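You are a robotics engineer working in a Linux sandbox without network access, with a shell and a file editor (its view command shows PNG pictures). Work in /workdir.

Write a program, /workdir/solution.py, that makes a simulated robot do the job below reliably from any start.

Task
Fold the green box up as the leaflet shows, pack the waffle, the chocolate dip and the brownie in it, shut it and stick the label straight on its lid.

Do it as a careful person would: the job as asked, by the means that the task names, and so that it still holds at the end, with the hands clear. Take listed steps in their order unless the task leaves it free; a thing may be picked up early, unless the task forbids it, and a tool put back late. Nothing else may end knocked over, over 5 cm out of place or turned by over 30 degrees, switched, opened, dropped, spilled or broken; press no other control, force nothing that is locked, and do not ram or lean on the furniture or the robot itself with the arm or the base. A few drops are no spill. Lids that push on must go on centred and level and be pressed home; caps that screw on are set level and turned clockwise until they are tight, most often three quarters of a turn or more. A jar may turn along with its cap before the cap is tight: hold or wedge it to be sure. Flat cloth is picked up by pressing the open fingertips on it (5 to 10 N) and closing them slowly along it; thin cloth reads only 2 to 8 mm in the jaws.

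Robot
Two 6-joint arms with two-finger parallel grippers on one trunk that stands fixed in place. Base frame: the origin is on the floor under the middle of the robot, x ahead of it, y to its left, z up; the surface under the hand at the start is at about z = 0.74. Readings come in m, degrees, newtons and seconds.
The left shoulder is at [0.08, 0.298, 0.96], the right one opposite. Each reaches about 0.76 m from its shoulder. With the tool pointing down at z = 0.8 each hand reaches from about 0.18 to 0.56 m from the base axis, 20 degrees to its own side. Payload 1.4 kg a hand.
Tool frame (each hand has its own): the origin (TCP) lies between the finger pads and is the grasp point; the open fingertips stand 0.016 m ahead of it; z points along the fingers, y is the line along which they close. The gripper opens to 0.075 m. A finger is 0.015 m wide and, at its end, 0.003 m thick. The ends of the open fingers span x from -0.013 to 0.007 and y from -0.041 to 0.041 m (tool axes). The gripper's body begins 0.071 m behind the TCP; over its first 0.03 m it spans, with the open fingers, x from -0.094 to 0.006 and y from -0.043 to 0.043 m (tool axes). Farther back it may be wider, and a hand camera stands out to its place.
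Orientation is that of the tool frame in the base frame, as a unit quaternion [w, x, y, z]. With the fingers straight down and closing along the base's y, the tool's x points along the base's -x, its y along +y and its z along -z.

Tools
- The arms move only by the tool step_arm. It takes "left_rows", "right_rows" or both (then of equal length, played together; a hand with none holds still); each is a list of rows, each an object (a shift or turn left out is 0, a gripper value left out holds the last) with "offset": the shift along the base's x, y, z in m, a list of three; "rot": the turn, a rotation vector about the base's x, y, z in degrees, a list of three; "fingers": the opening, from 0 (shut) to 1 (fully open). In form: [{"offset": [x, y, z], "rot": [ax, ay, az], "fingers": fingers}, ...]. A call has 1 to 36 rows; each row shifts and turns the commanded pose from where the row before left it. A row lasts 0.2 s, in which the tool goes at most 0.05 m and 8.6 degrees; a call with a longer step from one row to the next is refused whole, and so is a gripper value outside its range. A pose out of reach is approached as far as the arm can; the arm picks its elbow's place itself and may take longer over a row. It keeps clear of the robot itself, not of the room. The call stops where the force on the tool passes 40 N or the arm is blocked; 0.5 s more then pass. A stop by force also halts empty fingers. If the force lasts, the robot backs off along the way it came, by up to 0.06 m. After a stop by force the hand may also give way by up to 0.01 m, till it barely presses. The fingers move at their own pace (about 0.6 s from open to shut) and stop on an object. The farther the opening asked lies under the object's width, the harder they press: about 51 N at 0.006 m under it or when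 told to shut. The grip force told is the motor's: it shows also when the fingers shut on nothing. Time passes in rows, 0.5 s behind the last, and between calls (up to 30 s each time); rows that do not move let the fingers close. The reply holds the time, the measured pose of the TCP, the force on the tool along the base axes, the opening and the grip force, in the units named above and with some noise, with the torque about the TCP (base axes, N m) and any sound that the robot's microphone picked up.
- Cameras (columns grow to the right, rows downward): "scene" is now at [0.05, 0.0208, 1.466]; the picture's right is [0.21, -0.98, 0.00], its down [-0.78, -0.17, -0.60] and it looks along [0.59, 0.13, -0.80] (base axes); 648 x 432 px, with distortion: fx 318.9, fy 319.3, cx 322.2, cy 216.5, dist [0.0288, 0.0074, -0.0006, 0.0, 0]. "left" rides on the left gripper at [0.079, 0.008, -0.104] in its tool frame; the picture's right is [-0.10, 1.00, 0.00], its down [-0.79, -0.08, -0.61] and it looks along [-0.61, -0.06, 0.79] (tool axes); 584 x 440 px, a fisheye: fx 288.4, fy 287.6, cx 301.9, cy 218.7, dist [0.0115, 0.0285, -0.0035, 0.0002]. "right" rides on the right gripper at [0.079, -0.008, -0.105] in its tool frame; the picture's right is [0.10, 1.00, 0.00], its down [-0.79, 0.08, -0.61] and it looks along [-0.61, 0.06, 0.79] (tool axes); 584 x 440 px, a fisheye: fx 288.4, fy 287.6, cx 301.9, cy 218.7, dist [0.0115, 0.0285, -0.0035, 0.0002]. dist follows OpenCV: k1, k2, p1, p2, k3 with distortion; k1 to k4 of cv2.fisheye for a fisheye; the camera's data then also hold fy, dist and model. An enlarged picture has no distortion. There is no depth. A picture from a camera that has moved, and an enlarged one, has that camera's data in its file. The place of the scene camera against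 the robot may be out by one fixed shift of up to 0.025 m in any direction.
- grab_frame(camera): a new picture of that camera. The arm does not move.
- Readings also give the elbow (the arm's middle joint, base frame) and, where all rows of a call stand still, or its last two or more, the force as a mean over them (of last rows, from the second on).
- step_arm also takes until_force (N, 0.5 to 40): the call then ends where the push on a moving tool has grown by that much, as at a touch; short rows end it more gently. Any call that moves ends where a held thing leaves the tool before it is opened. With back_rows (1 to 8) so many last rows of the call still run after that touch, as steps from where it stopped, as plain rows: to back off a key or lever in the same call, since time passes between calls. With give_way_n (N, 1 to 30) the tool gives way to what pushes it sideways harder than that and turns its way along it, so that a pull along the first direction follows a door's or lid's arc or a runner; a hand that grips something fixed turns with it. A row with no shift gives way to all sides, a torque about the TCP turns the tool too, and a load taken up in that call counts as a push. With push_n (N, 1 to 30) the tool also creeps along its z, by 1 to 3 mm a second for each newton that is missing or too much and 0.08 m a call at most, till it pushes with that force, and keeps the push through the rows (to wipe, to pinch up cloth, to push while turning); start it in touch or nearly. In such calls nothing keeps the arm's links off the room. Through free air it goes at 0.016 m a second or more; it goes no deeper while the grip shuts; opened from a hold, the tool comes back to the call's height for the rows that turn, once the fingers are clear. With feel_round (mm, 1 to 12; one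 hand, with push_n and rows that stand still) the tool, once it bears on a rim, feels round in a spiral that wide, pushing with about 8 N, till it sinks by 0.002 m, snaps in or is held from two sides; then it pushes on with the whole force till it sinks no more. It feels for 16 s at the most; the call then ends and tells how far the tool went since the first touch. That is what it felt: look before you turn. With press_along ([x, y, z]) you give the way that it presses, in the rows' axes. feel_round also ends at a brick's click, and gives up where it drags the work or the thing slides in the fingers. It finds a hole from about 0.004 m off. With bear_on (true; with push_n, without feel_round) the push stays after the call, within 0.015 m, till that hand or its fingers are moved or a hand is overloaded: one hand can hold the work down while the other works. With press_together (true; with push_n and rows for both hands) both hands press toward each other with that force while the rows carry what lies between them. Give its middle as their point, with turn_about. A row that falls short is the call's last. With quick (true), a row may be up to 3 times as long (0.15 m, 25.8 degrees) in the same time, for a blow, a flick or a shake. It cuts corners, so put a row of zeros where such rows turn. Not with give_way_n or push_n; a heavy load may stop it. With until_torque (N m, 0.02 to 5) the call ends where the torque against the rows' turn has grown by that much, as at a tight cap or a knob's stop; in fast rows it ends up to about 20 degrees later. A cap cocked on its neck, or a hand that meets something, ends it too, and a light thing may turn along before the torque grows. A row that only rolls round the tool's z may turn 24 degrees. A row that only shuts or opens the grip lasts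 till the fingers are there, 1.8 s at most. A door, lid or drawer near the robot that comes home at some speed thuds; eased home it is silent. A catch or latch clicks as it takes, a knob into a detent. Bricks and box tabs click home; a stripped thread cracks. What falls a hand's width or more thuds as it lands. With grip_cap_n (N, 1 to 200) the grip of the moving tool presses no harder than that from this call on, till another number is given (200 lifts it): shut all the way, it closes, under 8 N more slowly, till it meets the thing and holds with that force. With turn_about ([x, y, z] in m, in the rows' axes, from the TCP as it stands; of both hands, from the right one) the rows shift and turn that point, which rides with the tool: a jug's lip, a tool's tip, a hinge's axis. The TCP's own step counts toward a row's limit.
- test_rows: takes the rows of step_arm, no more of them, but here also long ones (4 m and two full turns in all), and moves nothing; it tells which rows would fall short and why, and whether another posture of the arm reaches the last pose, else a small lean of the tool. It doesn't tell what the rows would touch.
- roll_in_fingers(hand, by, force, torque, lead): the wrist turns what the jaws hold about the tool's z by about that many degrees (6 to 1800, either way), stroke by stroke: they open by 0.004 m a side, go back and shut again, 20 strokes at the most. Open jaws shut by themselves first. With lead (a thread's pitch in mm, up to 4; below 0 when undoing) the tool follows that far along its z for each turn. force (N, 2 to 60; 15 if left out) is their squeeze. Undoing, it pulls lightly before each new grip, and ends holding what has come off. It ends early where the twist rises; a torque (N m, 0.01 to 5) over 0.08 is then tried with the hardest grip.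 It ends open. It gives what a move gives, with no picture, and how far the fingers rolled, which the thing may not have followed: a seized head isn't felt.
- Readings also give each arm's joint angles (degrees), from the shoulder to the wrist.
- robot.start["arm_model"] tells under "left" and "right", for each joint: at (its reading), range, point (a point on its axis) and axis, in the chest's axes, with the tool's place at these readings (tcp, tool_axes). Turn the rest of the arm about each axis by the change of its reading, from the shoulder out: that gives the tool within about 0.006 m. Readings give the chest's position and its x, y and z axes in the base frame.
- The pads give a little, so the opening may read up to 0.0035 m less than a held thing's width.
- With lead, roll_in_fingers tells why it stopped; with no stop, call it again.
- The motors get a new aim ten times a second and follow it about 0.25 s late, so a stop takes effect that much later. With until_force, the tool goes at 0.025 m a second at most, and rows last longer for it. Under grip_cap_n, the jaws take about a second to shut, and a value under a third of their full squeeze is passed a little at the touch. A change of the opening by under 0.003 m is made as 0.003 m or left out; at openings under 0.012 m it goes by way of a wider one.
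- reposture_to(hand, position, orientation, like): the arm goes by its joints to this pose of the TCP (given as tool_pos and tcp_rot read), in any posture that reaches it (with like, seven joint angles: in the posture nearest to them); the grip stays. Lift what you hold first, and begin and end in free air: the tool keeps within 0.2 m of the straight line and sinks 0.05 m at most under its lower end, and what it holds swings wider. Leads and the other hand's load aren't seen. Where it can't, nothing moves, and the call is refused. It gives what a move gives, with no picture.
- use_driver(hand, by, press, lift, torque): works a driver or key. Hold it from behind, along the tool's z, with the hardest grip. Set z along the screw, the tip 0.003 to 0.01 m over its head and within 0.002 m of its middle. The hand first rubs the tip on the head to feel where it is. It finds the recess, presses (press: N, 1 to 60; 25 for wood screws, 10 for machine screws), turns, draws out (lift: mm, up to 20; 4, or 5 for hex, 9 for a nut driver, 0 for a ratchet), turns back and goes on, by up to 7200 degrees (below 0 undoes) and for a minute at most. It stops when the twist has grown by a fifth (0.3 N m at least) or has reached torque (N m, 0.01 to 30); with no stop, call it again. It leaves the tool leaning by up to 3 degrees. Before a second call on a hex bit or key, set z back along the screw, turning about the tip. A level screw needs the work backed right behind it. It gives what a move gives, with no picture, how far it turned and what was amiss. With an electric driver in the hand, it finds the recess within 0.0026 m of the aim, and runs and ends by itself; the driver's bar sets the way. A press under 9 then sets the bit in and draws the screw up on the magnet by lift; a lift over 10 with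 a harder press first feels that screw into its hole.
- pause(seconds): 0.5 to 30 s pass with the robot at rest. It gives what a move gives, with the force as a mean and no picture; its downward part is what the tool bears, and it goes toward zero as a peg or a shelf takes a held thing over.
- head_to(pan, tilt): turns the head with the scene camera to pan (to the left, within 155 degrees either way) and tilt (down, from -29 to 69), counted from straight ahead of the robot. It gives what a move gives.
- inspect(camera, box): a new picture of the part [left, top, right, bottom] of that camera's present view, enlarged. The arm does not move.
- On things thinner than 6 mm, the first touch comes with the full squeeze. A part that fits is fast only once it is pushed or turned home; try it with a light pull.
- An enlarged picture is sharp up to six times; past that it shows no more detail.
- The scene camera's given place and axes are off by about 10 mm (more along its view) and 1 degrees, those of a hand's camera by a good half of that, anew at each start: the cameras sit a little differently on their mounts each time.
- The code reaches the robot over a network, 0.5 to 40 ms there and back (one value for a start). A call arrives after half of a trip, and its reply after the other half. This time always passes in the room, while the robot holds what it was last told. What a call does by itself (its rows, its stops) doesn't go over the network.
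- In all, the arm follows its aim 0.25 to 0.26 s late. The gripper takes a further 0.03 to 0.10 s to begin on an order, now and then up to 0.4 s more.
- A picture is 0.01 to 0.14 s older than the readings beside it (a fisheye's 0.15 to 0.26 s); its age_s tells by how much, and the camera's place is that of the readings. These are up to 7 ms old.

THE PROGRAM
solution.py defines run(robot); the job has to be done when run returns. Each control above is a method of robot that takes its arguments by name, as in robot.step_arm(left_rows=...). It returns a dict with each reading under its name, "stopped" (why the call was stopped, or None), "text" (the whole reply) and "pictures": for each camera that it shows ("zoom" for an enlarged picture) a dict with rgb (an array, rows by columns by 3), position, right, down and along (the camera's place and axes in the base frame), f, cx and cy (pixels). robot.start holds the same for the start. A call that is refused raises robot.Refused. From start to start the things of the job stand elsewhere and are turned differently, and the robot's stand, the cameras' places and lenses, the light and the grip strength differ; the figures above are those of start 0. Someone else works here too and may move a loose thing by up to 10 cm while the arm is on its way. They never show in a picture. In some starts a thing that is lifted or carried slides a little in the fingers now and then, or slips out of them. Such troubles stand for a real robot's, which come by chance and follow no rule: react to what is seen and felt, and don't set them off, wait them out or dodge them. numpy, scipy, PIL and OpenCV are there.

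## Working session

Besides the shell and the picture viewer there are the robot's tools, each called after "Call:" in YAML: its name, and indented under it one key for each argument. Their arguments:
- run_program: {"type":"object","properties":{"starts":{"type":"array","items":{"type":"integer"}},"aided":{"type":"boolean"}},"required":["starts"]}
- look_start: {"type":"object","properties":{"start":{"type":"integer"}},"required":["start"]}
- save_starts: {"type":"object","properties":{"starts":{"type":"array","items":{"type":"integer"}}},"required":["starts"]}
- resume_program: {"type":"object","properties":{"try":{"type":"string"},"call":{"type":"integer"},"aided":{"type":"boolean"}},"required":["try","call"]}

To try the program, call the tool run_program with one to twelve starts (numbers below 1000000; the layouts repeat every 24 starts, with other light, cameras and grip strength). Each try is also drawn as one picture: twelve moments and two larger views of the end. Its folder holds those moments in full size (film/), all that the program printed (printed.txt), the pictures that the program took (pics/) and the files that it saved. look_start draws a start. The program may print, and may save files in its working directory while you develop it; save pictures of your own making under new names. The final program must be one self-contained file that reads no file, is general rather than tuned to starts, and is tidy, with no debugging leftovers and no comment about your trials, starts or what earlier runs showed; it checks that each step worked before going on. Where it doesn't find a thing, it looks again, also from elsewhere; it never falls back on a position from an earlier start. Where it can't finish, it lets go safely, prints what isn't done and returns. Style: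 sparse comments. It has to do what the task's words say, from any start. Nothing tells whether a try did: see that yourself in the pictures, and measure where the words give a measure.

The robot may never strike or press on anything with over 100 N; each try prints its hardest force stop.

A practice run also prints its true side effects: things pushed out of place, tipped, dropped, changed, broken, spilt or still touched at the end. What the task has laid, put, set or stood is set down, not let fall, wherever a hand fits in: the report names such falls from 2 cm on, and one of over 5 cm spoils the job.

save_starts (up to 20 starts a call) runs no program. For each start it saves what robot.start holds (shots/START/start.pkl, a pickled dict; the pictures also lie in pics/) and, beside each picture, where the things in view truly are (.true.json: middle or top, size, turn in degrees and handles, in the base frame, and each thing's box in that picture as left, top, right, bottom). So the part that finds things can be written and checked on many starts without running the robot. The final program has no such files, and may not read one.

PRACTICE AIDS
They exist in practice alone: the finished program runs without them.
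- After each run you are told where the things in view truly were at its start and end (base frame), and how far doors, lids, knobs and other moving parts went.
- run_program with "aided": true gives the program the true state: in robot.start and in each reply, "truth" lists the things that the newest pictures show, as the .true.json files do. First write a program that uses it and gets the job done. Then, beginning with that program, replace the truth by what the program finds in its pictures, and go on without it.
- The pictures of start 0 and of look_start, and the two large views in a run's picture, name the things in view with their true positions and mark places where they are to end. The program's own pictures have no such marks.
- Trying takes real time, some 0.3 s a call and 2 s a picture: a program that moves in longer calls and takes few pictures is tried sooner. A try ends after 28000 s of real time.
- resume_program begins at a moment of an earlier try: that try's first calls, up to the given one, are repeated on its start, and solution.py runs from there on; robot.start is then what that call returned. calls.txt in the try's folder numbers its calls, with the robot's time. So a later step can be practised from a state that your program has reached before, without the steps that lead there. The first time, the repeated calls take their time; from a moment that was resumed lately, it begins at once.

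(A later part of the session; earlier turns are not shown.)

Call:
run_program:
  starts: [88,89,90,91,92,93,94,95,96,104,107,99]
  aided: true

```text
start 88: the program ran to its end; ended at 1401 s after 854 calls; force stops 2, the hardest at 40 N; side effects: none; picture: runs/087_start88/film.png
truly, at the start (base frame, m): green box middle [0.481, 0.034, 0.741], turned -150.0 degrees; waffle middle [0.568, 0.347, 0.749], turned -28.0 degrees; green box inside top [0.483, 0.03, 0.743], turned -150.0 degrees; chocolate dip middle [0.375, 0.432, 0.748], turned 8.0 degrees; brownie middle [0.316, 0.316, 0.748], turned 173.0 degrees; label middle [0.313, -0.264, 0.815], turned -103.0 degrees; green box right inner wall middle [0.299, -0.073, 0.741], turned to 0.0 degrees (shut 90.0, open 0.0); green box right wall top middle [0.33, -0.055, 0.741], turned to 0.0 degrees (shut 90.0, open 0.0); green box right front ear middle [0.324, 0.05, 0.741], turned to -0.0 degrees (shut 90.0, open 0.0); green box right outer wall middle [0.363, -0.036, 0.741], turned to 0.0 degrees (shut 90.0, open 0.0); green box right back ear middle [0.419, -0.112, 0.741], turned to 0.0 degrees (shut 90.0, open 0.0); green box front wall middle [0.433, 0.116, 0.741], turned to 0.0 degrees (shut 90.0, open 0.0); label feeder middle [0.35, -0.273, 0.777], turned -103.0 degrees; green box back wall middle [0.53, -0.049, 0.741], turned to -0.0 degrees (shut 90.0, open 0.0); green box right lid wing middle [0.476, -0.19, 0.741], turned to 0.0 degrees (shut 90.0, open 0.0); green box lid middle [0.577, -0.13, 0.741], turned to -0.0 degrees (shut 90.0, open 0.0)
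truly, at the end (base frame, m): brownie middle [0.427, 0.062, 0.751], turned 91.0 degrees; label middle [0.456, 0.008, 0.809], turned -88.0 degrees; label feeder middle [0.35, -0.273, 0.777], turned -103.0 degrees; green box left wall top middle [0.446, 0.129, 0.81], turned to 85.8 degrees (shut 90.0, open 0.0)
truly, parts that move: green box right inner wall turns from 90 (shut) to 0 (open) degrees: 0 at the start, 0 to 110.4 on the way, 93.2 at the end; green box right wall top turns from 90 (shut) to 0 (open) degrees: 0 at the start, 0 to 99.2 on the way, 86.2 at the end; green box right front ear turns from 90 (shut) to 0 (open) degrees: -0 at the start, -78.9 to 172 on the way, 89.5 at the end; green box right outer wall turns from 90 (shut) to 0 (open) degrees: 0 at the start, 0 to 90.5 on the way, 89.6 at the end; green box right back ear turns from 90 (shut) to 0 (open) degrees: 0 at the start, 0 to 172 on the way, 89.6 at the end; green box front wall turns from 90 (shut) to 0 (open) degrees: 0 at the start, 0 to 162.2 on the way, 89.2 at the end; green box back wall turns from 90 (shut) to 0 (open) degrees: -0 at the start, -0 to 92 on the way, 91.1 at the end; green box right lid wing turns from 90 (shut) to 0 (open) degrees: 0 at the start, -2.7 to 164.4 on the way, 89.1 at the end

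start 89: the program ran to its end; ended at 1283 s after 752 calls; force stops 0; side effects: none; picture: runs/087_start89/film.png
truly, at the start (base frame, m): green box middle [0.479, -0.018, 0.741], turned -134.0 degrees; waffle middle [0.573, 0.286, 0.749], turned 78.0 degrees; green box inside top [0.482, -0.02, 0.743], turned -134.0 degrees; chocolate dip middle [0.322, 0.403, 0.748], turned 96.0 degrees; brownie middle [0.45, 0.238, 0.748], turned 65.0 degrees; label middle [0.484, -0.41, 0.815], turned -121.0 degrees; green box front wall middle [0.411, 0.049, 0.741], turned to 0.0 degrees (shut 90.0, open 0.0); green box left front ear middle [0.5, 0.14, 0.741], turned to -0.0 degrees (shut 90.0, open 0.0); green box right front ear middle [0.323, -0.044, 0.741], turned to -0.0 degrees (shut 90.0, open 0.0); green box right inner wall middle [0.332, -0.17, 0.741], turned to 0.0 degrees (shut 90.0, open 0.0); green box right wall top middle [0.358, -0.143, 0.741], turned to 0.0 degrees (shut 90.0, open 0.0); green box right outer wall middle [0.384, -0.116, 0.741], turned to 0.0 degrees (shut 90.0, open 0.0); green box left outer wall middle [0.575, 0.081, 0.741], turned to 0.0 degrees (shut 90.0, open 0.0); green box left wall top middle [0.601, 0.108, 0.741], turned to 0.0 degrees (shut 90.0, open 0.0); green box right back ear middle [0.459, -0.175, 0.741], turned to 0.0 degrees (shut 90.0, open 0.0); green box left inner wall middle [0.626, 0.135, 0.741], turned to 0.0 degrees (shut 90.0, open 0.0)
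truly, at the end (base frame, m): brownie middle [0.438, 0.049, 0.751], turned 89.0 degrees; label middle [0.461, -0.005, 0.809], turned -90.0 degrees; label feeder middle [0.517, -0.43, 0.777], turned -121.0 degrees
truly, parts that move: green box front wall turns from 90 (shut) to 0 (open) degrees: 0 at the start, 0 to 162 on the way, 89.3 at the end; green box left front ear turns from 90 (shut) to 0 (open) degrees: -0 at the start, -78.9 to 172 on the way, 89.6 at the end; green box right front ear turns from 90 (shut) to 0 (open) degrees: -0 at the start, -78.9 to 172 on the way, 89.5 at the end; green box right inner wall turns from 90 (shut) to 0 (open) degrees: 0 at the start, 0 to 109.5 on the way, 92.1 at the end; green box right wall top turns from 90 (shut) to 0 (open) degrees: 0 at the start, 0 to 94.7 on the way, 87.3 at the end; green box right outer wall turns from 90 (shut) to 0 (open) degrees: 0 at the start, 0 to 90.8 on the way, 89.6 at the end; green box left outer wall turns from 90 (shut) to 0 (open) degrees: 0 at the start, -0.3 to 90.5 on the way, 89.7 at the end; green box left wall top turns from 90 (shut) to 0 (open) degrees: 0 at the start, -0.1 to 99.1 on the way, 79 at the end

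start 90: the program ran to its end; ended at 1408 s after 837 calls; force stops 1, the hardest at 40 N; side effects: none; picture: runs/087_start90/film.png
truly, at the start (base frame, m): green box middle [0.403, 0.075, 0.741], turned -122.0 degrees; waffle middle [0.64, 0.273, 0.749], turned -68.0 degrees; green box inside top [0.407, 0.073, 0.743], turned -122.0 degrees; chocolate dip middle [0.495, 0.377, 0.748], turned 37.0 degrees; brownie middle [0.392, 0.342, 0.748], turned 45.0 degrees; label middle [0.479, -0.347, 0.815], turned -115.0 degrees; green box right wall top middle [0.31, -0.073, 0.741], turned to 0.0 degrees (shut 90.0, open 0.0); green box right inner wall middle [0.291, -0.104, 0.741], turned to 0.0 degrees (shut 90.0, open 0.0); green box right outer wall middle [0.33, -0.042, 0.741], turned to 0.0 degrees (shut 90.0, open 0.0); green box right front ear middle [0.256, 0.017, 0.741], turned to -0.0 degrees (shut 90.0, open 0.0); green box left front ear middle [0.391, 0.233, 0.741], turned to -0.0 degrees (shut 90.0, open 0.0); green box right back ear middle [0.415, -0.083, 0.741], turned to 0.0 degrees (shut 90.0, open 0.0); green box front wall middle [0.323, 0.126, 0.741], turned to 0.0 degrees (shut 90.0, open 0.0); green box left outer wall middle [0.477, 0.191, 0.741], turned to 0.0 degrees (shut 90.0, open 0.0); green box left wall top middle [0.496, 0.223, 0.741], turned to 0.0 degrees (shut 90.0, open 0.0); green box back wall middle [0.484, 0.024, 0.741], turned to -0.0 degrees (shut 90.0, open 0.0)
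truly, at the end (base frame, m): brownie middle [0.434, 0.06, 0.751], turned 92.0 degrees; label middle [0.462, 0.003, 0.809], turned -87.0 degrees; label feeder middle [0.513, -0.363, 0.777], turned -115.0 degrees; green box left wall top middle [0.452, 0.126, 0.81], turned to 85.7 degrees (shut 90.0, open 0.0); green box left outer wall middle [0.452, 0.129, 0.776], turned to 89.6 degrees (shut 90.0, open 0.0)
truly, parts that move: green box right wall top turns from 90 (shut) to 0 (open) degrees: 0 at the start, -0.2 to 99.1 on the way, 88 at the end; green box right inner wall turns from 90 (shut) to 0 (open) degrees: 0 at the start, -1.3 to 108.8 on the way, 91.4 at the end; green box right outer wall turns from 90 (shut) to 0 (open) degrees: 0 at the start, 0 to 90.5 on the way, 89.6 at the end; green box right front ear turns from 90 (shut) to 0 (open) degrees: -0 at the start, -78.9 to 172 on the way, 89.5 at the end; green box left front ear turns from 90 (shut) to 0 (open) degrees: -0 at the start, -78.9 to 172 on the way, 89.5 at the end; green box right back ear turns from 90 (shut) to 0 (open) degrees: 0 at the start, 0 to 172 on the way, 89.6 at the end; green box front wall turns from 90 (shut) to 0 (open) degrees: 0 at the start, 0 to 161.7 on the way, 89.2 at the end; green box left outer wall turns from 90 (shut) to 0 (open) degrees: 0 at the start, -0.1 to 90.4 on the way, 89.6 at the end

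start 91: the program ran to its end; ended at 1082 s after 637 calls; force stops 0; side effects: none; picture: runs/087_start91/film.png
truly, at the start (base frame, m): green box middle [0.455, -0.081, 0.741], turned -119.0 degrees; waffle middle [0.627, 0.272, 0.749], turned 133.0 degrees; green box inside top [0.458, -0.083, 0.743], turned -119.0 degrees; chocolate dip middle [0.495, 0.284, 0.748], turned 61.0 degrees; brownie middle [0.396, 0.412, 0.748], turned 42.0 degrees; label middle [0.522, -0.446, 0.815], turned -98.0 degrees; green box right front ear middle [0.311, -0.147, 0.741], turned to -0.0 degrees (shut 90.0, open 0.0); green box front wall middle [0.372, -0.035, 0.741], turned to 0.0 degrees (shut 90.0, open 0.0); green box right outer wall middle [0.389, -0.201, 0.741], turned to 0.0 degrees (shut 90.0, open 0.0); green box right wall top middle [0.37, -0.234, 0.741], turned to 0.0 degrees (shut 90.0, open 0.0); green box right inner wall middle [0.353, -0.266, 0.741], turned to 0.0 degrees (shut 90.0, open 0.0); green box left front ear middle [0.434, 0.076, 0.741], turned to -0.0 degrees (shut 90.0, open 0.0); green box right back ear middle [0.476, -0.238, 0.741], turned to 0.0 degrees (shut 90.0, open 0.0); green box back wall middle [0.539, -0.127, 0.741], turned to -0.0 degrees (shut 90.0, open 0.0); green box left outer wall middle [0.521, 0.039, 0.741], turned to 0.0 degrees (shut 90.0, open 0.0); green box left wall top middle [0.539, 0.072, 0.741], turned to 0.0 degrees (shut 90.0, open 0.0)
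truly, at the end (base frame, m): green box middle [0.424, 0.035, 0.741], turned -85.0 degrees; waffle middle [0.454, 0.048, 0.752], turned -85.0 degrees; green box inside top [0.428, 0.036, 0.743], turned -85.0 degrees; chocolate dip middle [0.405, -0.004, 0.751], turned 57.0 degrees; brownie middle [0.401, 0.067, 0.751], turned 96.0 degrees; label middle [0.522, -0.446, 0.815], turned -98.0 degrees; label feeder middle [0.56, -0.452, 0.777], turned -98.0 degrees; green box left lid wing middle [0.447, 0.143, 0.867], turned to 57.1 degrees (shut 90.0, open 0.0); green box left wall top middle [0.416, 0.135, 0.809], turned to 92.5 degrees (shut 90.0, open 0.0); green box left outer wall middle [0.415, 0.138, 0.776], turned to 89.6 degrees (shut 90.0, open 0.0); green box left inner wall middle [0.416, 0.131, 0.776], turned to 86.9 degrees (shut 90.0, open 0.0)
truly, parts that move: green box right front ear turns from 90 (shut) to 0 (open) degrees: -0 at the start, -78.9 to 172 on the way, 89.5 at the end; green box front wall turns from 90 (shut) to 0 (open) degrees: 0 at the start, 0 to 162.1 on the way, 89.3 at the end; green box right outer wall turns from 90 (shut) to 0 (open) degrees: 0 at the start, 0 to 90.7 on the way, 89.6 at the end; green box right wall top turns from 90 (shut) to 0 (open) degrees: 0 at the start, -0.1 to 99 on the way, 89.9 at the end; green box right inner wall turns from 90 (shut) to 0 (open) degrees: 0 at the start, 0 to 109.2 on the way, 89.5 at the end; green box left front ear turns from 90 (shut) to 0 (open) degrees: -0 at the start, -78.9 to 172 on the way, 89.5 at the end; green box right back ear turns from 90 (shut) to 0 (open) degrees: 0 at the start, 0 to 172 on the way, 89.6 at the end; green box back wall turns from 90 (shut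) to 0 (open) degrees: -0 at the start, -0 to 92.2 on the way, 90.9 at the end

start 92: the program ran to its end; ended at 961 s after 586 calls; force stops 0; side effects: none; picture: runs/087_start92/film.png
truly, at the start (base frame, m): green box middle [0.415, 0.036, 0.741], turned -92.0 degrees; waffle middle [0.603, 0.291, 0.749], turned -44.0 degrees; green box inside top [0.419, 0.036, 0.743], turned -92.0 degrees; chocolate dip middle [0.418, 0.469, 0.748], turned -27.0 degrees; brownie middle [0.407, 0.344, 0.748], turned 55.0 degrees; label middle [0.425, -0.359, 0.815], turned -114.0 degrees; green box left front ear middle [0.325, 0.167, 0.741], turned to -0.0 degrees (shut 90.0, open 0.0); green box left inner wall middle [0.423, 0.248, 0.741], turned to 0.0 degrees (shut 90.0, open 0.0); green box left wall top middle [0.421, 0.211, 0.741], turned to 0.0 degrees (shut 90.0, open 0.0); green box left outer wall middle [0.42, 0.174, 0.741], turned to 0.0 degrees (shut 90.0, open 0.0); green box right front ear middle [0.316, -0.088, 0.741], turned to -0.0 degrees (shut 90.0, open 0.0); green box front wall middle [0.319, 0.04, 0.741], turned to 0.0 degrees (shut 90.0, open 0.0); green box right outer wall middle [0.409, -0.101, 0.741], turned to 0.0 degrees (shut 90.0, open 0.0); green box right wall top middle [0.408, -0.139, 0.741], turned to 0.0 degrees (shut 90.0, open 0.0); green box left back ear middle [0.514, 0.16, 0.741], turned to 0.0 degrees (shut 90.0, open 0.0); green box right inner wall middle [0.407, -0.175, 0.741], turned to 0.0 degrees (shut 90.0, open 0.0)
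truly, at the end (base frame, m): green box middle [0.388, 0.034, 0.741], turned -93.0 degrees; waffle middle [0.414, 0.041, 0.752], turned -97.0 degrees; green box inside top [0.392, 0.034, 0.743], turned -93.0 degrees; chocolate dip middle [0.352, -0.001, 0.751], turned -45.0 degrees; brownie middle [0.365, 0.072, 0.751], turned 86.0 degrees; label middle [0.425, -0.359, 0.815], turned -114.0 degrees; label feeder middle [0.459, -0.375, 0.777], turned -114.0 degrees; green box left lid wing middle [0.457, 0.149, 0.87], turned to -1.2 degrees (shut 90.0, open 0.0); green box left wall top middle [0.393, 0.134, 0.81], turned to 87.0 degrees (shut 90.0, open 0.0); green box left outer wall middle [0.393, 0.138, 0.776], turned to 89.6 degrees (shut 90.0, open 0.0); green box left inner wall middle [0.393, 0.131, 0.776], turned to 92.4 degrees (shut 90.0, open 0.0)
truly, parts that move: green box left front ear turns from 90 (shut) to 0 (open) degrees: -0 at the start, -78.9 to 172 on the way, 89.5 at the end; green box left inner wall turns from 90 (shut) to 0 (open) degrees: 0 at the start, 0 to 110.8 on the way, 92.4 at the end; green box left wall top turns from 90 (shut) to 0 (open) degrees: 0 at the start, -0.2 to 99.2 on the way, 87 at the end; green box left outer wall turns from 90 (shut) to 0 (open) degrees: 0 at the start, -1.2 to 90.5 on the way, 89.6 at the end; green box right front ear turns from 90 (shut) to 0 (open) degrees: -0 at the start, -78.9 to 172 on the way, 89.5 at the end; green box front wall turns from 90 (shut) to 0 (open) degrees: 0 at the start, 0 to 162.1 on the way, 89.2 at the end; green box right outer wall turns from 90 (shut) to 0 (open) degrees: 0 at the start, 0 to 90.8 on the way, 89.6 at the end; green box right wall top turns from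 90 (shut) to 0 (open) degrees: 0 at the start, 0 to 98.3 on the way, 86.6 at the end

start 93: the program ran to its end; ended at 1216 s after 721 calls; force stops 1, the hardest at 40 N; side effects: none; picture: runs/087_start93/film.png
truly, at the start (base frame, m): green box middle [0.441, -0.03, 0.741], turned -90.0 degrees; waffle middle [0.589, 0.225, 0.749], turned 52.0 degrees; green box inside top [0.445, -0.03, 0.743], turned -90.0 degrees; chocolate dip middle [0.644, 0.346, 0.748], turned 47.0 degrees; brownie middle [0.511, 0.361, 0.748], turned 21.0 degrees; label middle [0.632, -0.367, 0.815], turned -75.0 degrees; green box front wall middle [0.346, -0.03, 0.741], turned to 0.0 degrees (shut 90.0, open 0.0); green box right front ear middle [0.347, -0.157, 0.741], turned to -0.0 degrees (shut 90.0, open 0.0); green box right outer wall middle [0.441, -0.167, 0.741], turned to 0.0 degrees (shut 90.0, open 0.0); green box right wall top middle [0.441, -0.205, 0.741], turned to 0.0 degrees (shut 90.0, open 0.0); green box left front ear middle [0.347, 0.098, 0.741], turned to -0.0 degrees (shut 90.0, open 0.0); green box right inner wall middle [0.441, -0.241, 0.741], turned to 0.0 degrees (shut 90.0, open 0.0); green box back wall middle [0.537, -0.03, 0.741], turned to -0.0 degrees (shut 90.0, open 0.0); green box right back ear middle [0.536, -0.157, 0.741], turned to 0.0 degrees (shut 90.0, open 0.0); green box left outer wall middle [0.441, 0.108, 0.741], turned to 0.0 degrees (shut 90.0, open 0.0); green box left wall top middle [0.441, 0.145, 0.741], turned to 0.0 degrees (shut 90.0, open 0.0)
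truly, at the end (base frame, m): green box middle [0.429, 0.014, 0.741], turned -95.0 degrees; waffle middle [0.46, 0.019, 0.752], turned -94.0 degrees; green box inside top [0.433, 0.013, 0.743], turned -95.0 degrees; chocolate dip middle [0.396, -0.029, 0.751], turned 43.0 degrees; brownie middle [0.398, 0.048, 0.751], turned -92.0 degrees; label middle [0.632, -0.367, 0.815], turned -75.0 degrees; green box left lid wing middle [0.47, 0.106, 0.869], turned to 82.6 degrees (shut 90.0, open 0.0); green box left wall top middle [0.438, 0.113, 0.81], turned to 87.8 degrees (shut 90.0, open 0.0)
truly, parts that move: green box front wall turns from 90 (shut) to 0 (open) degrees: 0 at the start, 0 to 161.9 on the way, 89.5 at the end; green box right front ear turns from 90 (shut) to 0 (open) degrees: -0 at the start, -78.9 to 172 on the way, 89.5 at the end; green box right outer wall turns from 90 (shut) to 0 (open) degrees: 0 at the start, 0 to 90.5 on the way, 89.6 at the end; green box right wall top turns from 90 (shut) to 0 (open) degrees: 0 at the start, 0 to 99.2 on the way, 91.5 at the end; green box left front ear turns from 90 (shut) to 0 (open) degrees: -0 at the start, -78.9 to 172 on the way, 89.5 at the end; green box right inner wall turns from 90 (shut) to 0 (open) degrees: 0 at the start, 0 to 112.4 on the way, 87.9 at the end; green box back wall turns from 90 (shut) to 0 (open) degrees: -0 at the start, -0.1 to 91.1 on the way, 91.1 at the end; green box right back ear turns from 90 (shut) to 0 (open) degrees: 0 at the start, 0 to 172 on the way, 89.6 at the end

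start 94: the program ran to its end; ended at 1191 s after 709 calls; force stops 0; side effects: none; picture: runs/087_start94/film.png
truly, at the start (base frame, m): green box middle [0.455, -0.012, 0.741], turned -149.0 degrees; waffle middle [0.585, 0.254, 0.749], turned 130.0 degrees; green box inside top [0.457, -0.016, 0.743], turned -149.0 degrees; chocolate dip middle [0.43, 0.383, 0.748], turned -61.0 degrees; brownie middle [0.332, 0.295, 0.748], turned -67.0 degrees; label middle [0.341, -0.365, 0.815], turned -90.0 degrees; label feeder middle [0.379, -0.365, 0.777], turned -90.0 degrees; green box right lid wing middle [0.452, -0.236, 0.741], turned to 0.0 degrees (shut 90.0, open 0.0); green box right back ear middle [0.394, -0.158, 0.741], turned to 0.0 degrees (shut 90.0, open 0.0); green box right inner wall middle [0.273, -0.121, 0.741], turned to 0.0 degrees (shut 90.0, open 0.0); green box right wall top middle [0.305, -0.102, 0.741], turned to 0.0 degrees (shut 90.0, open 0.0); green box right outer wall middle [0.337, -0.083, 0.741], turned to 0.0 degrees (shut 90.0, open 0.0); green box tuck flap middle [0.599, -0.252, 0.741], turned to -0.0 degrees (shut 90.0, open 0.0); green box lid middle [0.552, -0.175, 0.741], turned to -0.0 degrees (shut 90.0, open 0.0); green box back wall middle [0.504, -0.094, 0.741], turned to -0.0 degrees (shut 90.0, open 0.0)
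truly, at the end (base frame, m): green box middle [0.456, 0.022, 0.741], turned -90.0 degrees; chocolate dip middle [0.43, -0.021, 0.751], turned -61.0 degrees; brownie middle [0.435, 0.06, 0.751], turned -90.0 degrees; label middle [0.463, 0.004, 0.809], turned -95.0 degrees; label feeder middle [0.379, -0.365, 0.777], turned -90.0 degrees; green box left wall top middle [0.455, 0.122, 0.81], turned to 88.2 degrees (shut 90.0, open 0.0); green box left front ear middle [0.421, 0.122, 0.775], turned to 89.5 degrees (shut 90.0, open 0.0)
truly, parts that move: green box right lid wing turns from 90 (shut) to 0 (open) degrees: 0 at the start, -1.4 to 160.9 on the way, 89.1 at the end; green box right back ear turns from 90 (shut) to 0 (open) degrees: 0 at the start, 0 to 172 on the way, 89.6 at the end; green box right inner wall turns from 90 (shut) to 0 (open) degrees: 0 at the start, 0 to 110.7 on the way, 91.3 at the end; green box right wall top turns from 90 (shut) to 0 (open) degrees: 0 at the start, -0.2 to 99 on the way, 88.1 at the end; green box right outer wall turns from 90 (shut) to 0 (open) degrees: 0 at the start, 0 to 90.6 on the way, 89.6 at the end; green box tuck flap turns from 90 (shut) to 0 (open) degrees: -0 at the start, -0 to 128.8 on the way, 88.5 at the end; green box lid turns from 90 (shut) to 0 (open) degrees: -0 at the start, -5.7 to 91.1 on the way, 91.1 at the end; green box back wall turns from 90 (shut) to 0 (open) degrees: -0 at the start, -0 to 92.2 on the way, 91.1 at the end

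start 95: the program ran to its end; ended at 1499 s after 906 calls; force stops 1, the hardest at 40 N; side effects: none; picture: runs/087_start95/film.png
truly, at the start (base frame, m): green box middle [0.541, -0.011, 0.741], turned 115.0 degrees; waffle middle [0.723, 0.314, 0.749], turned 55.0 degrees; green box inside top [0.537, -0.013, 0.743], turned 115.0 degrees; chocolate dip middle [0.428, 0.489, 0.748], turned 120.0 degrees; brownie middle [0.464, 0.333, 0.748], turned 28.0 degrees; label middle [0.384, -0.311, 0.815], turned -74.0 degrees; green box tuck flap middle [0.287, -0.128, 0.741], turned to -0.0 degrees (shut 90.0, open 0.0); green box right lid wing middle [0.319, 0.016, 0.741], turned to 0.0 degrees (shut 90.0, open 0.0); green box lid middle [0.369, -0.09, 0.741], turned to -0.0 degrees (shut 90.0, open 0.0); green box right back ear middle [0.402, 0.065, 0.741], turned to 0.0 degrees (shut 90.0, open 0.0); green box back wall middle [0.454, -0.051, 0.741], turned to -0.0 degrees (shut 90.0, open 0.0); green box left lid wing middle [0.417, -0.197, 0.741], turned to 0.0 degrees (shut 90.0, open 0.0); green box left back ear middle [0.509, -0.167, 0.741], turned to 0.0 degrees (shut 90.0, open 0.0); label feeder middle [0.421, -0.3, 0.777], turned -74.0 degrees; green box right outer wall middle [0.484, 0.114, 0.741], turned to 0.0 degrees (shut 90.0, open 0.0); green box right wall top middle [0.468, 0.148, 0.741], turned to 0.0 degrees (shut 90.0, open 0.0)
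truly, at the end (base frame, m): brownie middle [0.427, 0.065, 0.751], turned -90.0 degrees; label middle [0.456, 0.012, 0.809], turned -90.0 degrees; label feeder middle [0.421, -0.3, 0.777], turned -74.0 degrees; green box left wall top middle [0.445, 0.13, 0.81], turned to 88.5 degrees (shut 90.0, open 0.0)
truly, parts that move: green box tuck flap turns from 90 (shut) to 0 (open) degrees: -0 at the start, -0 to 136 on the way, 88.5 at the end; green box right lid wing turns from 90 (shut) to 0 (open) degrees: 0 at the start, -0.7 to 158.4 on the way, 89.1 at the end; green box lid turns from 90 (shut) to 0 (open) degrees: -0 at the start, -5.1 to 91.1 on the way, 91.1 at the end; green box right back ear turns from 90 (shut) to 0 (open) degrees: 0 at the start, 0 to 172 on the way, 89.6 at the end; green box back wall turns from 90 (shut) to 0 (open) degrees: -0 at the start, -0 to 91.1 on the way, 91.1 at the end; green box left lid wing turns from 90 (shut) to 0 (open) degrees: 0 at the start, -1.4 to 161.5 on the way, 89.1 at the end; green box left back ear turns from 90 (shut) to 0 (open) degrees: 0 at the start, 0 to 172 on the way, 89.5 at the end; green box right outer wall turns from 90 (shut) to 0 (open) degrees: 0 at the start, 0 to 90.6 on the way, 89.6 at the end

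start 96: the program ran to its end; ended at 1197 s after 699 calls; force stops 0; side effects: none; picture: runs/087_start96/film.png
truly, at the start (base frame, m): green box middle [0.432, 0.085, 0.741], turned -76.0 degrees; waffle middle [0.457, 0.403, 0.749], turned 129.0 degrees; green box inside top [0.435, 0.086, 0.743], turned -76.0 degrees; chocolate dip middle [0.32, 0.573, 0.748], turned -28.0 degrees; brownie middle [0.336, 0.398, 0.748], turned 170.0 degrees; label middle [0.402, -0.283, 0.815], turned -84.0 degrees; green box front wall middle [0.339, 0.062, 0.741], turned to 0.0 degrees (shut 90.0, open 0.0); green box right front ear middle [0.372, -0.062, 0.741], turned to -0.0 degrees (shut 90.0, open 0.0); green box left inner wall middle [0.379, 0.29, 0.741], turned to 0.0 degrees (shut 90.0, open 0.0); green box left front ear middle [0.309, 0.185, 0.741], turned to -0.0 degrees (shut 90.0, open 0.0); green box left wall top middle [0.388, 0.255, 0.741], turned to 0.0 degrees (shut 90.0, open 0.0); green box right outer wall middle [0.466, -0.048, 0.741], turned to 0.0 degrees (shut 90.0, open 0.0); green box left outer wall middle [0.397, 0.219, 0.741], turned to 0.0 degrees (shut 90.0, open 0.0); green box right wall top middle [0.475, -0.084, 0.741], turned to 0.0 degrees (shut 90.0, open 0.0); green box right inner wall middle [0.485, -0.119, 0.741], turned to 0.0 degrees (shut 90.0, open 0.0); green box left back ear middle [0.491, 0.233, 0.741], turned to 0.0 degrees (shut 90.0, open 0.0)
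truly, at the end (base frame, m): label middle [0.443, -0.011, 0.809], turned -91.0 degrees; label feeder middle [0.439, -0.279, 0.777], turned -84.0 degrees; green box left wall top middle [0.441, 0.109, 0.81], turned to 81.6 degrees (shut 90.0, open 0.0)
truly, parts that move: green box front wall turns from 90 (shut) to 0 (open) degrees: 0 at the start, 0 to 162 on the way, 89.3 at the end; green box right front ear turns from 90 (shut) to 0 (open) degrees: -0 at the start, -78.9 to 172 on the way, 89.5 at the end; green box left inner wall turns from 90 (shut) to 0 (open) degrees: 0 at the start, 0 to 108.2 on the way, 97.7 at the end; green box left front ear turns from 90 (shut) to 0 (open) degrees: -0 at the start, -78.9 to 172 on the way, 89.6 at the end; green box left wall top turns from 90 (shut) to 0 (open) degrees: 0 at the start, 0 to 99 on the way, 81.6 at the end; green box right outer wall turns from 90 (shut) to 0 (open) degrees: 0 at the start, 0 to 90.7 on the way, 89.6 at the end; green box left outer wall turns from 90 (shut) to 0 (open) degrees: 0 at the start, -0.5 to 90.5 on the way, 89.6 at the end; green box right wall top turns from 90 (shut) to 0 (open) degrees: 0 at the start, 0 to 99.1 on the way, 87.8 at the end

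start 104: the program ran to its end; ended at 1242 s after 755 calls; force stops 0; side effects: none; picture: runs/087_start104/film.png
truly, at the start (base frame, m): green box middle [0.393, -0.035, 0.741], turned -96.0 degrees; waffle middle [0.613, 0.253, 0.749], turned 59.0 degrees; green box inside top [0.397, -0.035, 0.743], turned -96.0 degrees; chocolate dip middle [0.513, 0.387, 0.748], turned 101.0 degrees; brownie middle [0.4, 0.296, 0.748], turned 111.0 degrees; label middle [0.363, -0.458, 0.815], turned -65.0 degrees; green box right front ear middle [0.286, -0.151, 0.741], turned to -0.0 degrees (shut 90.0, open 0.0); green box front wall middle [0.299, -0.024, 0.741], turned to 0.0 degrees (shut 90.0, open 0.0); green box right outer wall middle [0.379, -0.171, 0.741], turned to 0.0 degrees (shut 90.0, open 0.0); green box right wall top middle [0.375, -0.208, 0.741], turned to 0.0 degrees (shut 90.0, open 0.0); green box right inner wall middle [0.371, -0.245, 0.741], turned to 0.0 degrees (shut 90.0, open 0.0); green box left front ear middle [0.313, 0.102, 0.741], turned to -0.0 degrees (shut 90.0, open 0.0); green box right back ear middle [0.473, -0.172, 0.741], turned to 0.0 degrees (shut 90.0, open 0.0); green box back wall middle [0.488, -0.045, 0.741], turned to -0.0 degrees (shut 90.0, open 0.0); green box left outer wall middle [0.408, 0.102, 0.741], turned to 0.0 degrees (shut 90.0, open 0.0); green box left wall top middle [0.412, 0.139, 0.741], turned to 0.0 degrees (shut 90.0, open 0.0)
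truly, at the end (base frame, m): brownie middle [0.427, 0.065, 0.751], turned 97.0 degrees; label middle [0.463, 0.011, 0.809], turned -84.0 degrees; label feeder middle [0.398, -0.441, 0.777], turned -65.0 degrees; green box left wall top middle [0.439, 0.132, 0.81], turned to 82.1 degrees (shut 90.0, open 0.0); green box left outer wall middle [0.438, 0.135, 0.776], turned to 89.6 degrees (shut 90.0, open 0.0)
truly, parts that move: green box right front ear turns from 90 (shut) to 0 (open) degrees: -0 at the start, -78.9 to 172 on the way, 89.5 at the end; green box front wall turns from 90 (shut) to 0 (open) degrees: 0 at the start, 0 to 162.1 on the way, 89.2 at the end; green box right outer wall turns from 90 (shut) to 0 (open) degrees: 0 at the start, 0 to 90.6 on the way, 89.6 at the end; green box right wall top turns from 90 (shut) to 0 (open) degrees: 0 at the start, 0 to 98.9 on the way, 88.4 at the end; green box right inner wall turns from 90 (shut) to 0 (open) degrees: 0 at the start, 0 to 110 on the way, 91 at the end; green box left front ear turns from 90 (shut) to 0 (open) degrees: -0 at the start, -78.9 to 172 on the way, 89.6 at the end; green box right back ear turns from 90 (shut) to 0 (open) degrees: 0 at the start, 0 to 172 on the way, 89.6 at the end; green box back wall turns from 90 (shut) to 0 (open) degrees: -0 at the start, -0 to 92.2 on the way, 91.1 at the end

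start 107: the program ran to its end; ended at 1185 s after 709 calls; force stops 0; side effects: none; picture: runs/087_start107/film.png
truly, at the start (base frame, m): green box middle [0.448, -0.016, 0.741], turned -63.0 degrees; waffle middle [0.581, 0.381, 0.749], turned -44.0 degrees; green box inside top [0.452, -0.014, 0.743], turned -63.0 degrees; chocolate dip middle [0.414, 0.352, 0.748], turned -133.0 degrees; brownie middle [0.294, 0.272, 0.748], turned -159.0 degrees; label middle [0.438, -0.421, 0.815], turned -57.0 degrees; green box left inner wall middle [0.353, 0.173, 0.741], turned to 0.0 degrees (shut 90.0, open 0.0); label feeder middle [0.47, -0.4, 0.777], turned -57.0 degrees; green box left wall top middle [0.37, 0.141, 0.741], turned to 0.0 degrees (shut 90.0, open 0.0); green box left outer wall middle [0.387, 0.107, 0.741], turned to 0.0 degrees (shut 90.0, open 0.0); green box left back ear middle [0.475, 0.14, 0.741], turned to 0.0 degrees (shut 90.0, open 0.0); green box left front ear middle [0.307, 0.056, 0.741], turned to -0.0 degrees (shut 90.0, open 0.0); green box left lid wing middle [0.565, 0.174, 0.741], turned to 0.0 degrees (shut 90.0, open 0.0); green box back wall middle [0.534, 0.027, 0.741], turned to -0.0 degrees (shut 90.0, open 0.0); green box front wall middle [0.363, -0.058, 0.741], turned to 0.0 degrees (shut 90.0, open 0.0); green box right front ear middle [0.421, -0.172, 0.741], turned to -0.0 degrees (shut 90.0, open 0.0)
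truly, at the end (base frame, m): green box middle [0.465, 0.034, 0.741], turned -92.0 degrees; waffle middle [0.497, 0.044, 0.752], turned -92.0 degrees; green box inside top [0.469, 0.034, 0.743], turned -92.0 degrees; chocolate dip middle [0.44, -0.017, 0.751], turned -138.0 degrees; brownie middle [0.447, 0.067, 0.751], turned -93.0 degrees; label middle [0.438, -0.421, 0.815], turned -57.0 degrees; label feeder middle [0.47, -0.4, 0.777], turned -57.0 degrees; green box left lid wing middle [0.465, 0.127, 0.821], turned to 88.4 degrees (shut 90.0, open 0.0); green box left wall top middle [0.469, 0.134, 0.81], turned to 87.3 degrees (shut 90.0, open 0.0)
truly, parts that move: green box left inner wall turns from 90 (shut) to 0 (open) degrees: 0 at the start, 0 to 111.9 on the way, 92 at the end; green box left wall top turns from 90 (shut) to 0 (open) degrees: 0 at the start, -0.2 to 99.1 on the way, 87.3 at the end; green box left outer wall turns from 90 (shut) to 0 (open) degrees: 0 at the start, -0.3 to 90.5 on the way, 89.6 at the end; green box left back ear turns from 90 (shut) to 0 (open) degrees: 0 at the start, 0 to 172 on the way, 89.5 at the end; green box left front ear turns from 90 (shut) to 0 (open) degrees: -0 at the start, -78.9 to 172 on the way, 89.5 at the end; green box left lid wing turns from 90 (shut) to 0 (open) degrees: 0 at the start, -1.5 to 161.4 on the way, 88.4 at the end; green box back wall turns from 90 (shut) to 0 (open) degrees: -0 at the start, -0 to 92.2 on the way, 91.1 at the end; green box front wall turns from 90 (shut) to 0 (open) degrees: 0 at the start, 0 to 162 on the way, 89.7 at the end

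start 99: the program ran to its end; ended at 702 s after 226 calls; force stops 0; side effects: none; picture: runs/087_start99/film.png
truly, at the start (base frame, m): green box middle [0.322, 0.001, 0.741], turned -81.0 degrees; waffle middle [0.607, 0.261, 0.749], turned -84.0 degrees; green box inside top [0.326, 0.002, 0.743], turned -81.0 degrees; chocolate dip middle [0.375, 0.326, 0.748], turned -84.0 degrees; brownie middle [0.274, 0.312, 0.748], turned 22.0 degrees; label middle [0.316, -0.376, 0.815], turned -101.0 degrees; green box right outer wall middle [0.344, -0.134, 0.741], turned to 0.0 degrees (shut 90.0, open 0.0); green box right front ear middle [0.249, -0.139, 0.741], turned to -0.0 degrees (shut 90.0, open 0.0); green box right wall top middle [0.35, -0.171, 0.741], turned to 0.0 degrees (shut 90.0, open 0.0); green box front wall middle [0.228, -0.014, 0.741], turned to 0.0 degrees (shut 90.0, open 0.0); green box right back ear middle [0.435, -0.11, 0.741], turned to 0.0 degrees (shut 90.0, open 0.0); green box right inner wall middle [0.356, -0.208, 0.741], turned to 0.0 degrees (shut 90.0, open 0.0); green box back wall middle [0.417, 0.016, 0.741], turned to -0.0 degrees (shut 90.0, open 0.0); green box left inner wall middle [0.289, 0.21, 0.741], turned to 0.0 degrees (shut 90.0, open 0.0); green box left wall top middle [0.295, 0.174, 0.741], turned to 0.0 degrees (shut 90.0, open 0.0); green box left outer wall middle [0.301, 0.137, 0.741], turned to 0.0 degrees (shut 90.0, open 0.0)
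truly, at the end (base frame, m): green box middle [0.322, 0.001, 0.741], turned -81.0 degrees; waffle middle [0.608, 0.261, 0.749], turned -84.0 degrees; green box inside top [0.326, 0.002, 0.743], turned -81.0 degrees; chocolate dip middle [0.375, 0.326, 0.748], turned -84.0 degrees; brownie middle [0.274, 0.312, 0.748], turned 22.0 degrees; label middle [0.316, -0.376, 0.815], turned -101.0 degrees; label feeder middle [0.354, -0.383, 0.777], turned -101.0 degrees; green box left inner wall middle [0.289, 0.21, 0.741], turned to 0.0 degrees (shut 90.0, open 0.0); green box right inner wall middle [0.356, -0.208, 0.741], turned to 0.0 degrees (shut 90.0, open 0.0); green box left wall top middle [0.295, 0.174, 0.741], turned to 0.0 degrees (shut 90.0, open 0.0); green box right wall top middle [0.35, -0.171, 0.741], turned to 0.0 degrees (shut 90.0, open 0.0); green box right front ear middle [0.249, -0.139, 0.741], turned to -0.0 degrees (shut 90.0, open 0.0); green box left outer wall middle [0.301, 0.137, 0.741], turned to 0.0 degrees (shut 90.0, open 0.0); green box right outer wall middle [0.344, -0.134, 0.741], turned to 0.0 degrees (shut 90.0, open 0.0); green box left front ear middle [0.209, 0.112, 0.741], turned to -0.0 degrees (shut 90.0, open 0.0); green box left back ear middle [0.395, 0.142, 0.741], turned to 0.0 degrees (shut 90.0, open 0.0)
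truly, parts that move: green box right outer wall turns from 90 (shut) to 0 (open) degrees: 0 at the start, 0 to 0 on the way, 0 at the end; green box right front ear turns from 90 (shut) to 0 (open) degrees: -0 at the start, -0 to -0 on the way, -0 at the end; green box right wall top turns from 90 (shut) to 0 (open) degrees: 0 at the start, 0 to 0 on the way, 0 at the end; green box front wall turns from 90 (shut) to 0 (open) degrees: 0 at the start, 0 to 0 on the way, 0 at the end; green box right back ear turns from 90 (shut) to 0 (open) degrees: 0 at the start, 0 to 0 on the way, 0 at the end; green box right inner wall turns from 90 (shut) to 0 (open) degrees: 0 at the start, 0 to 0 on the way, 0 at the end; green box back wall turns from 90 (shut) to 0 (open) degrees: -0 at the start, -0 to -0 on the way, -0 at the end; green box left inner wall turns from 90 (shut) to 0 (open) degrees: 0 at the start, 0 to 0 on the way, 0 at the end
```

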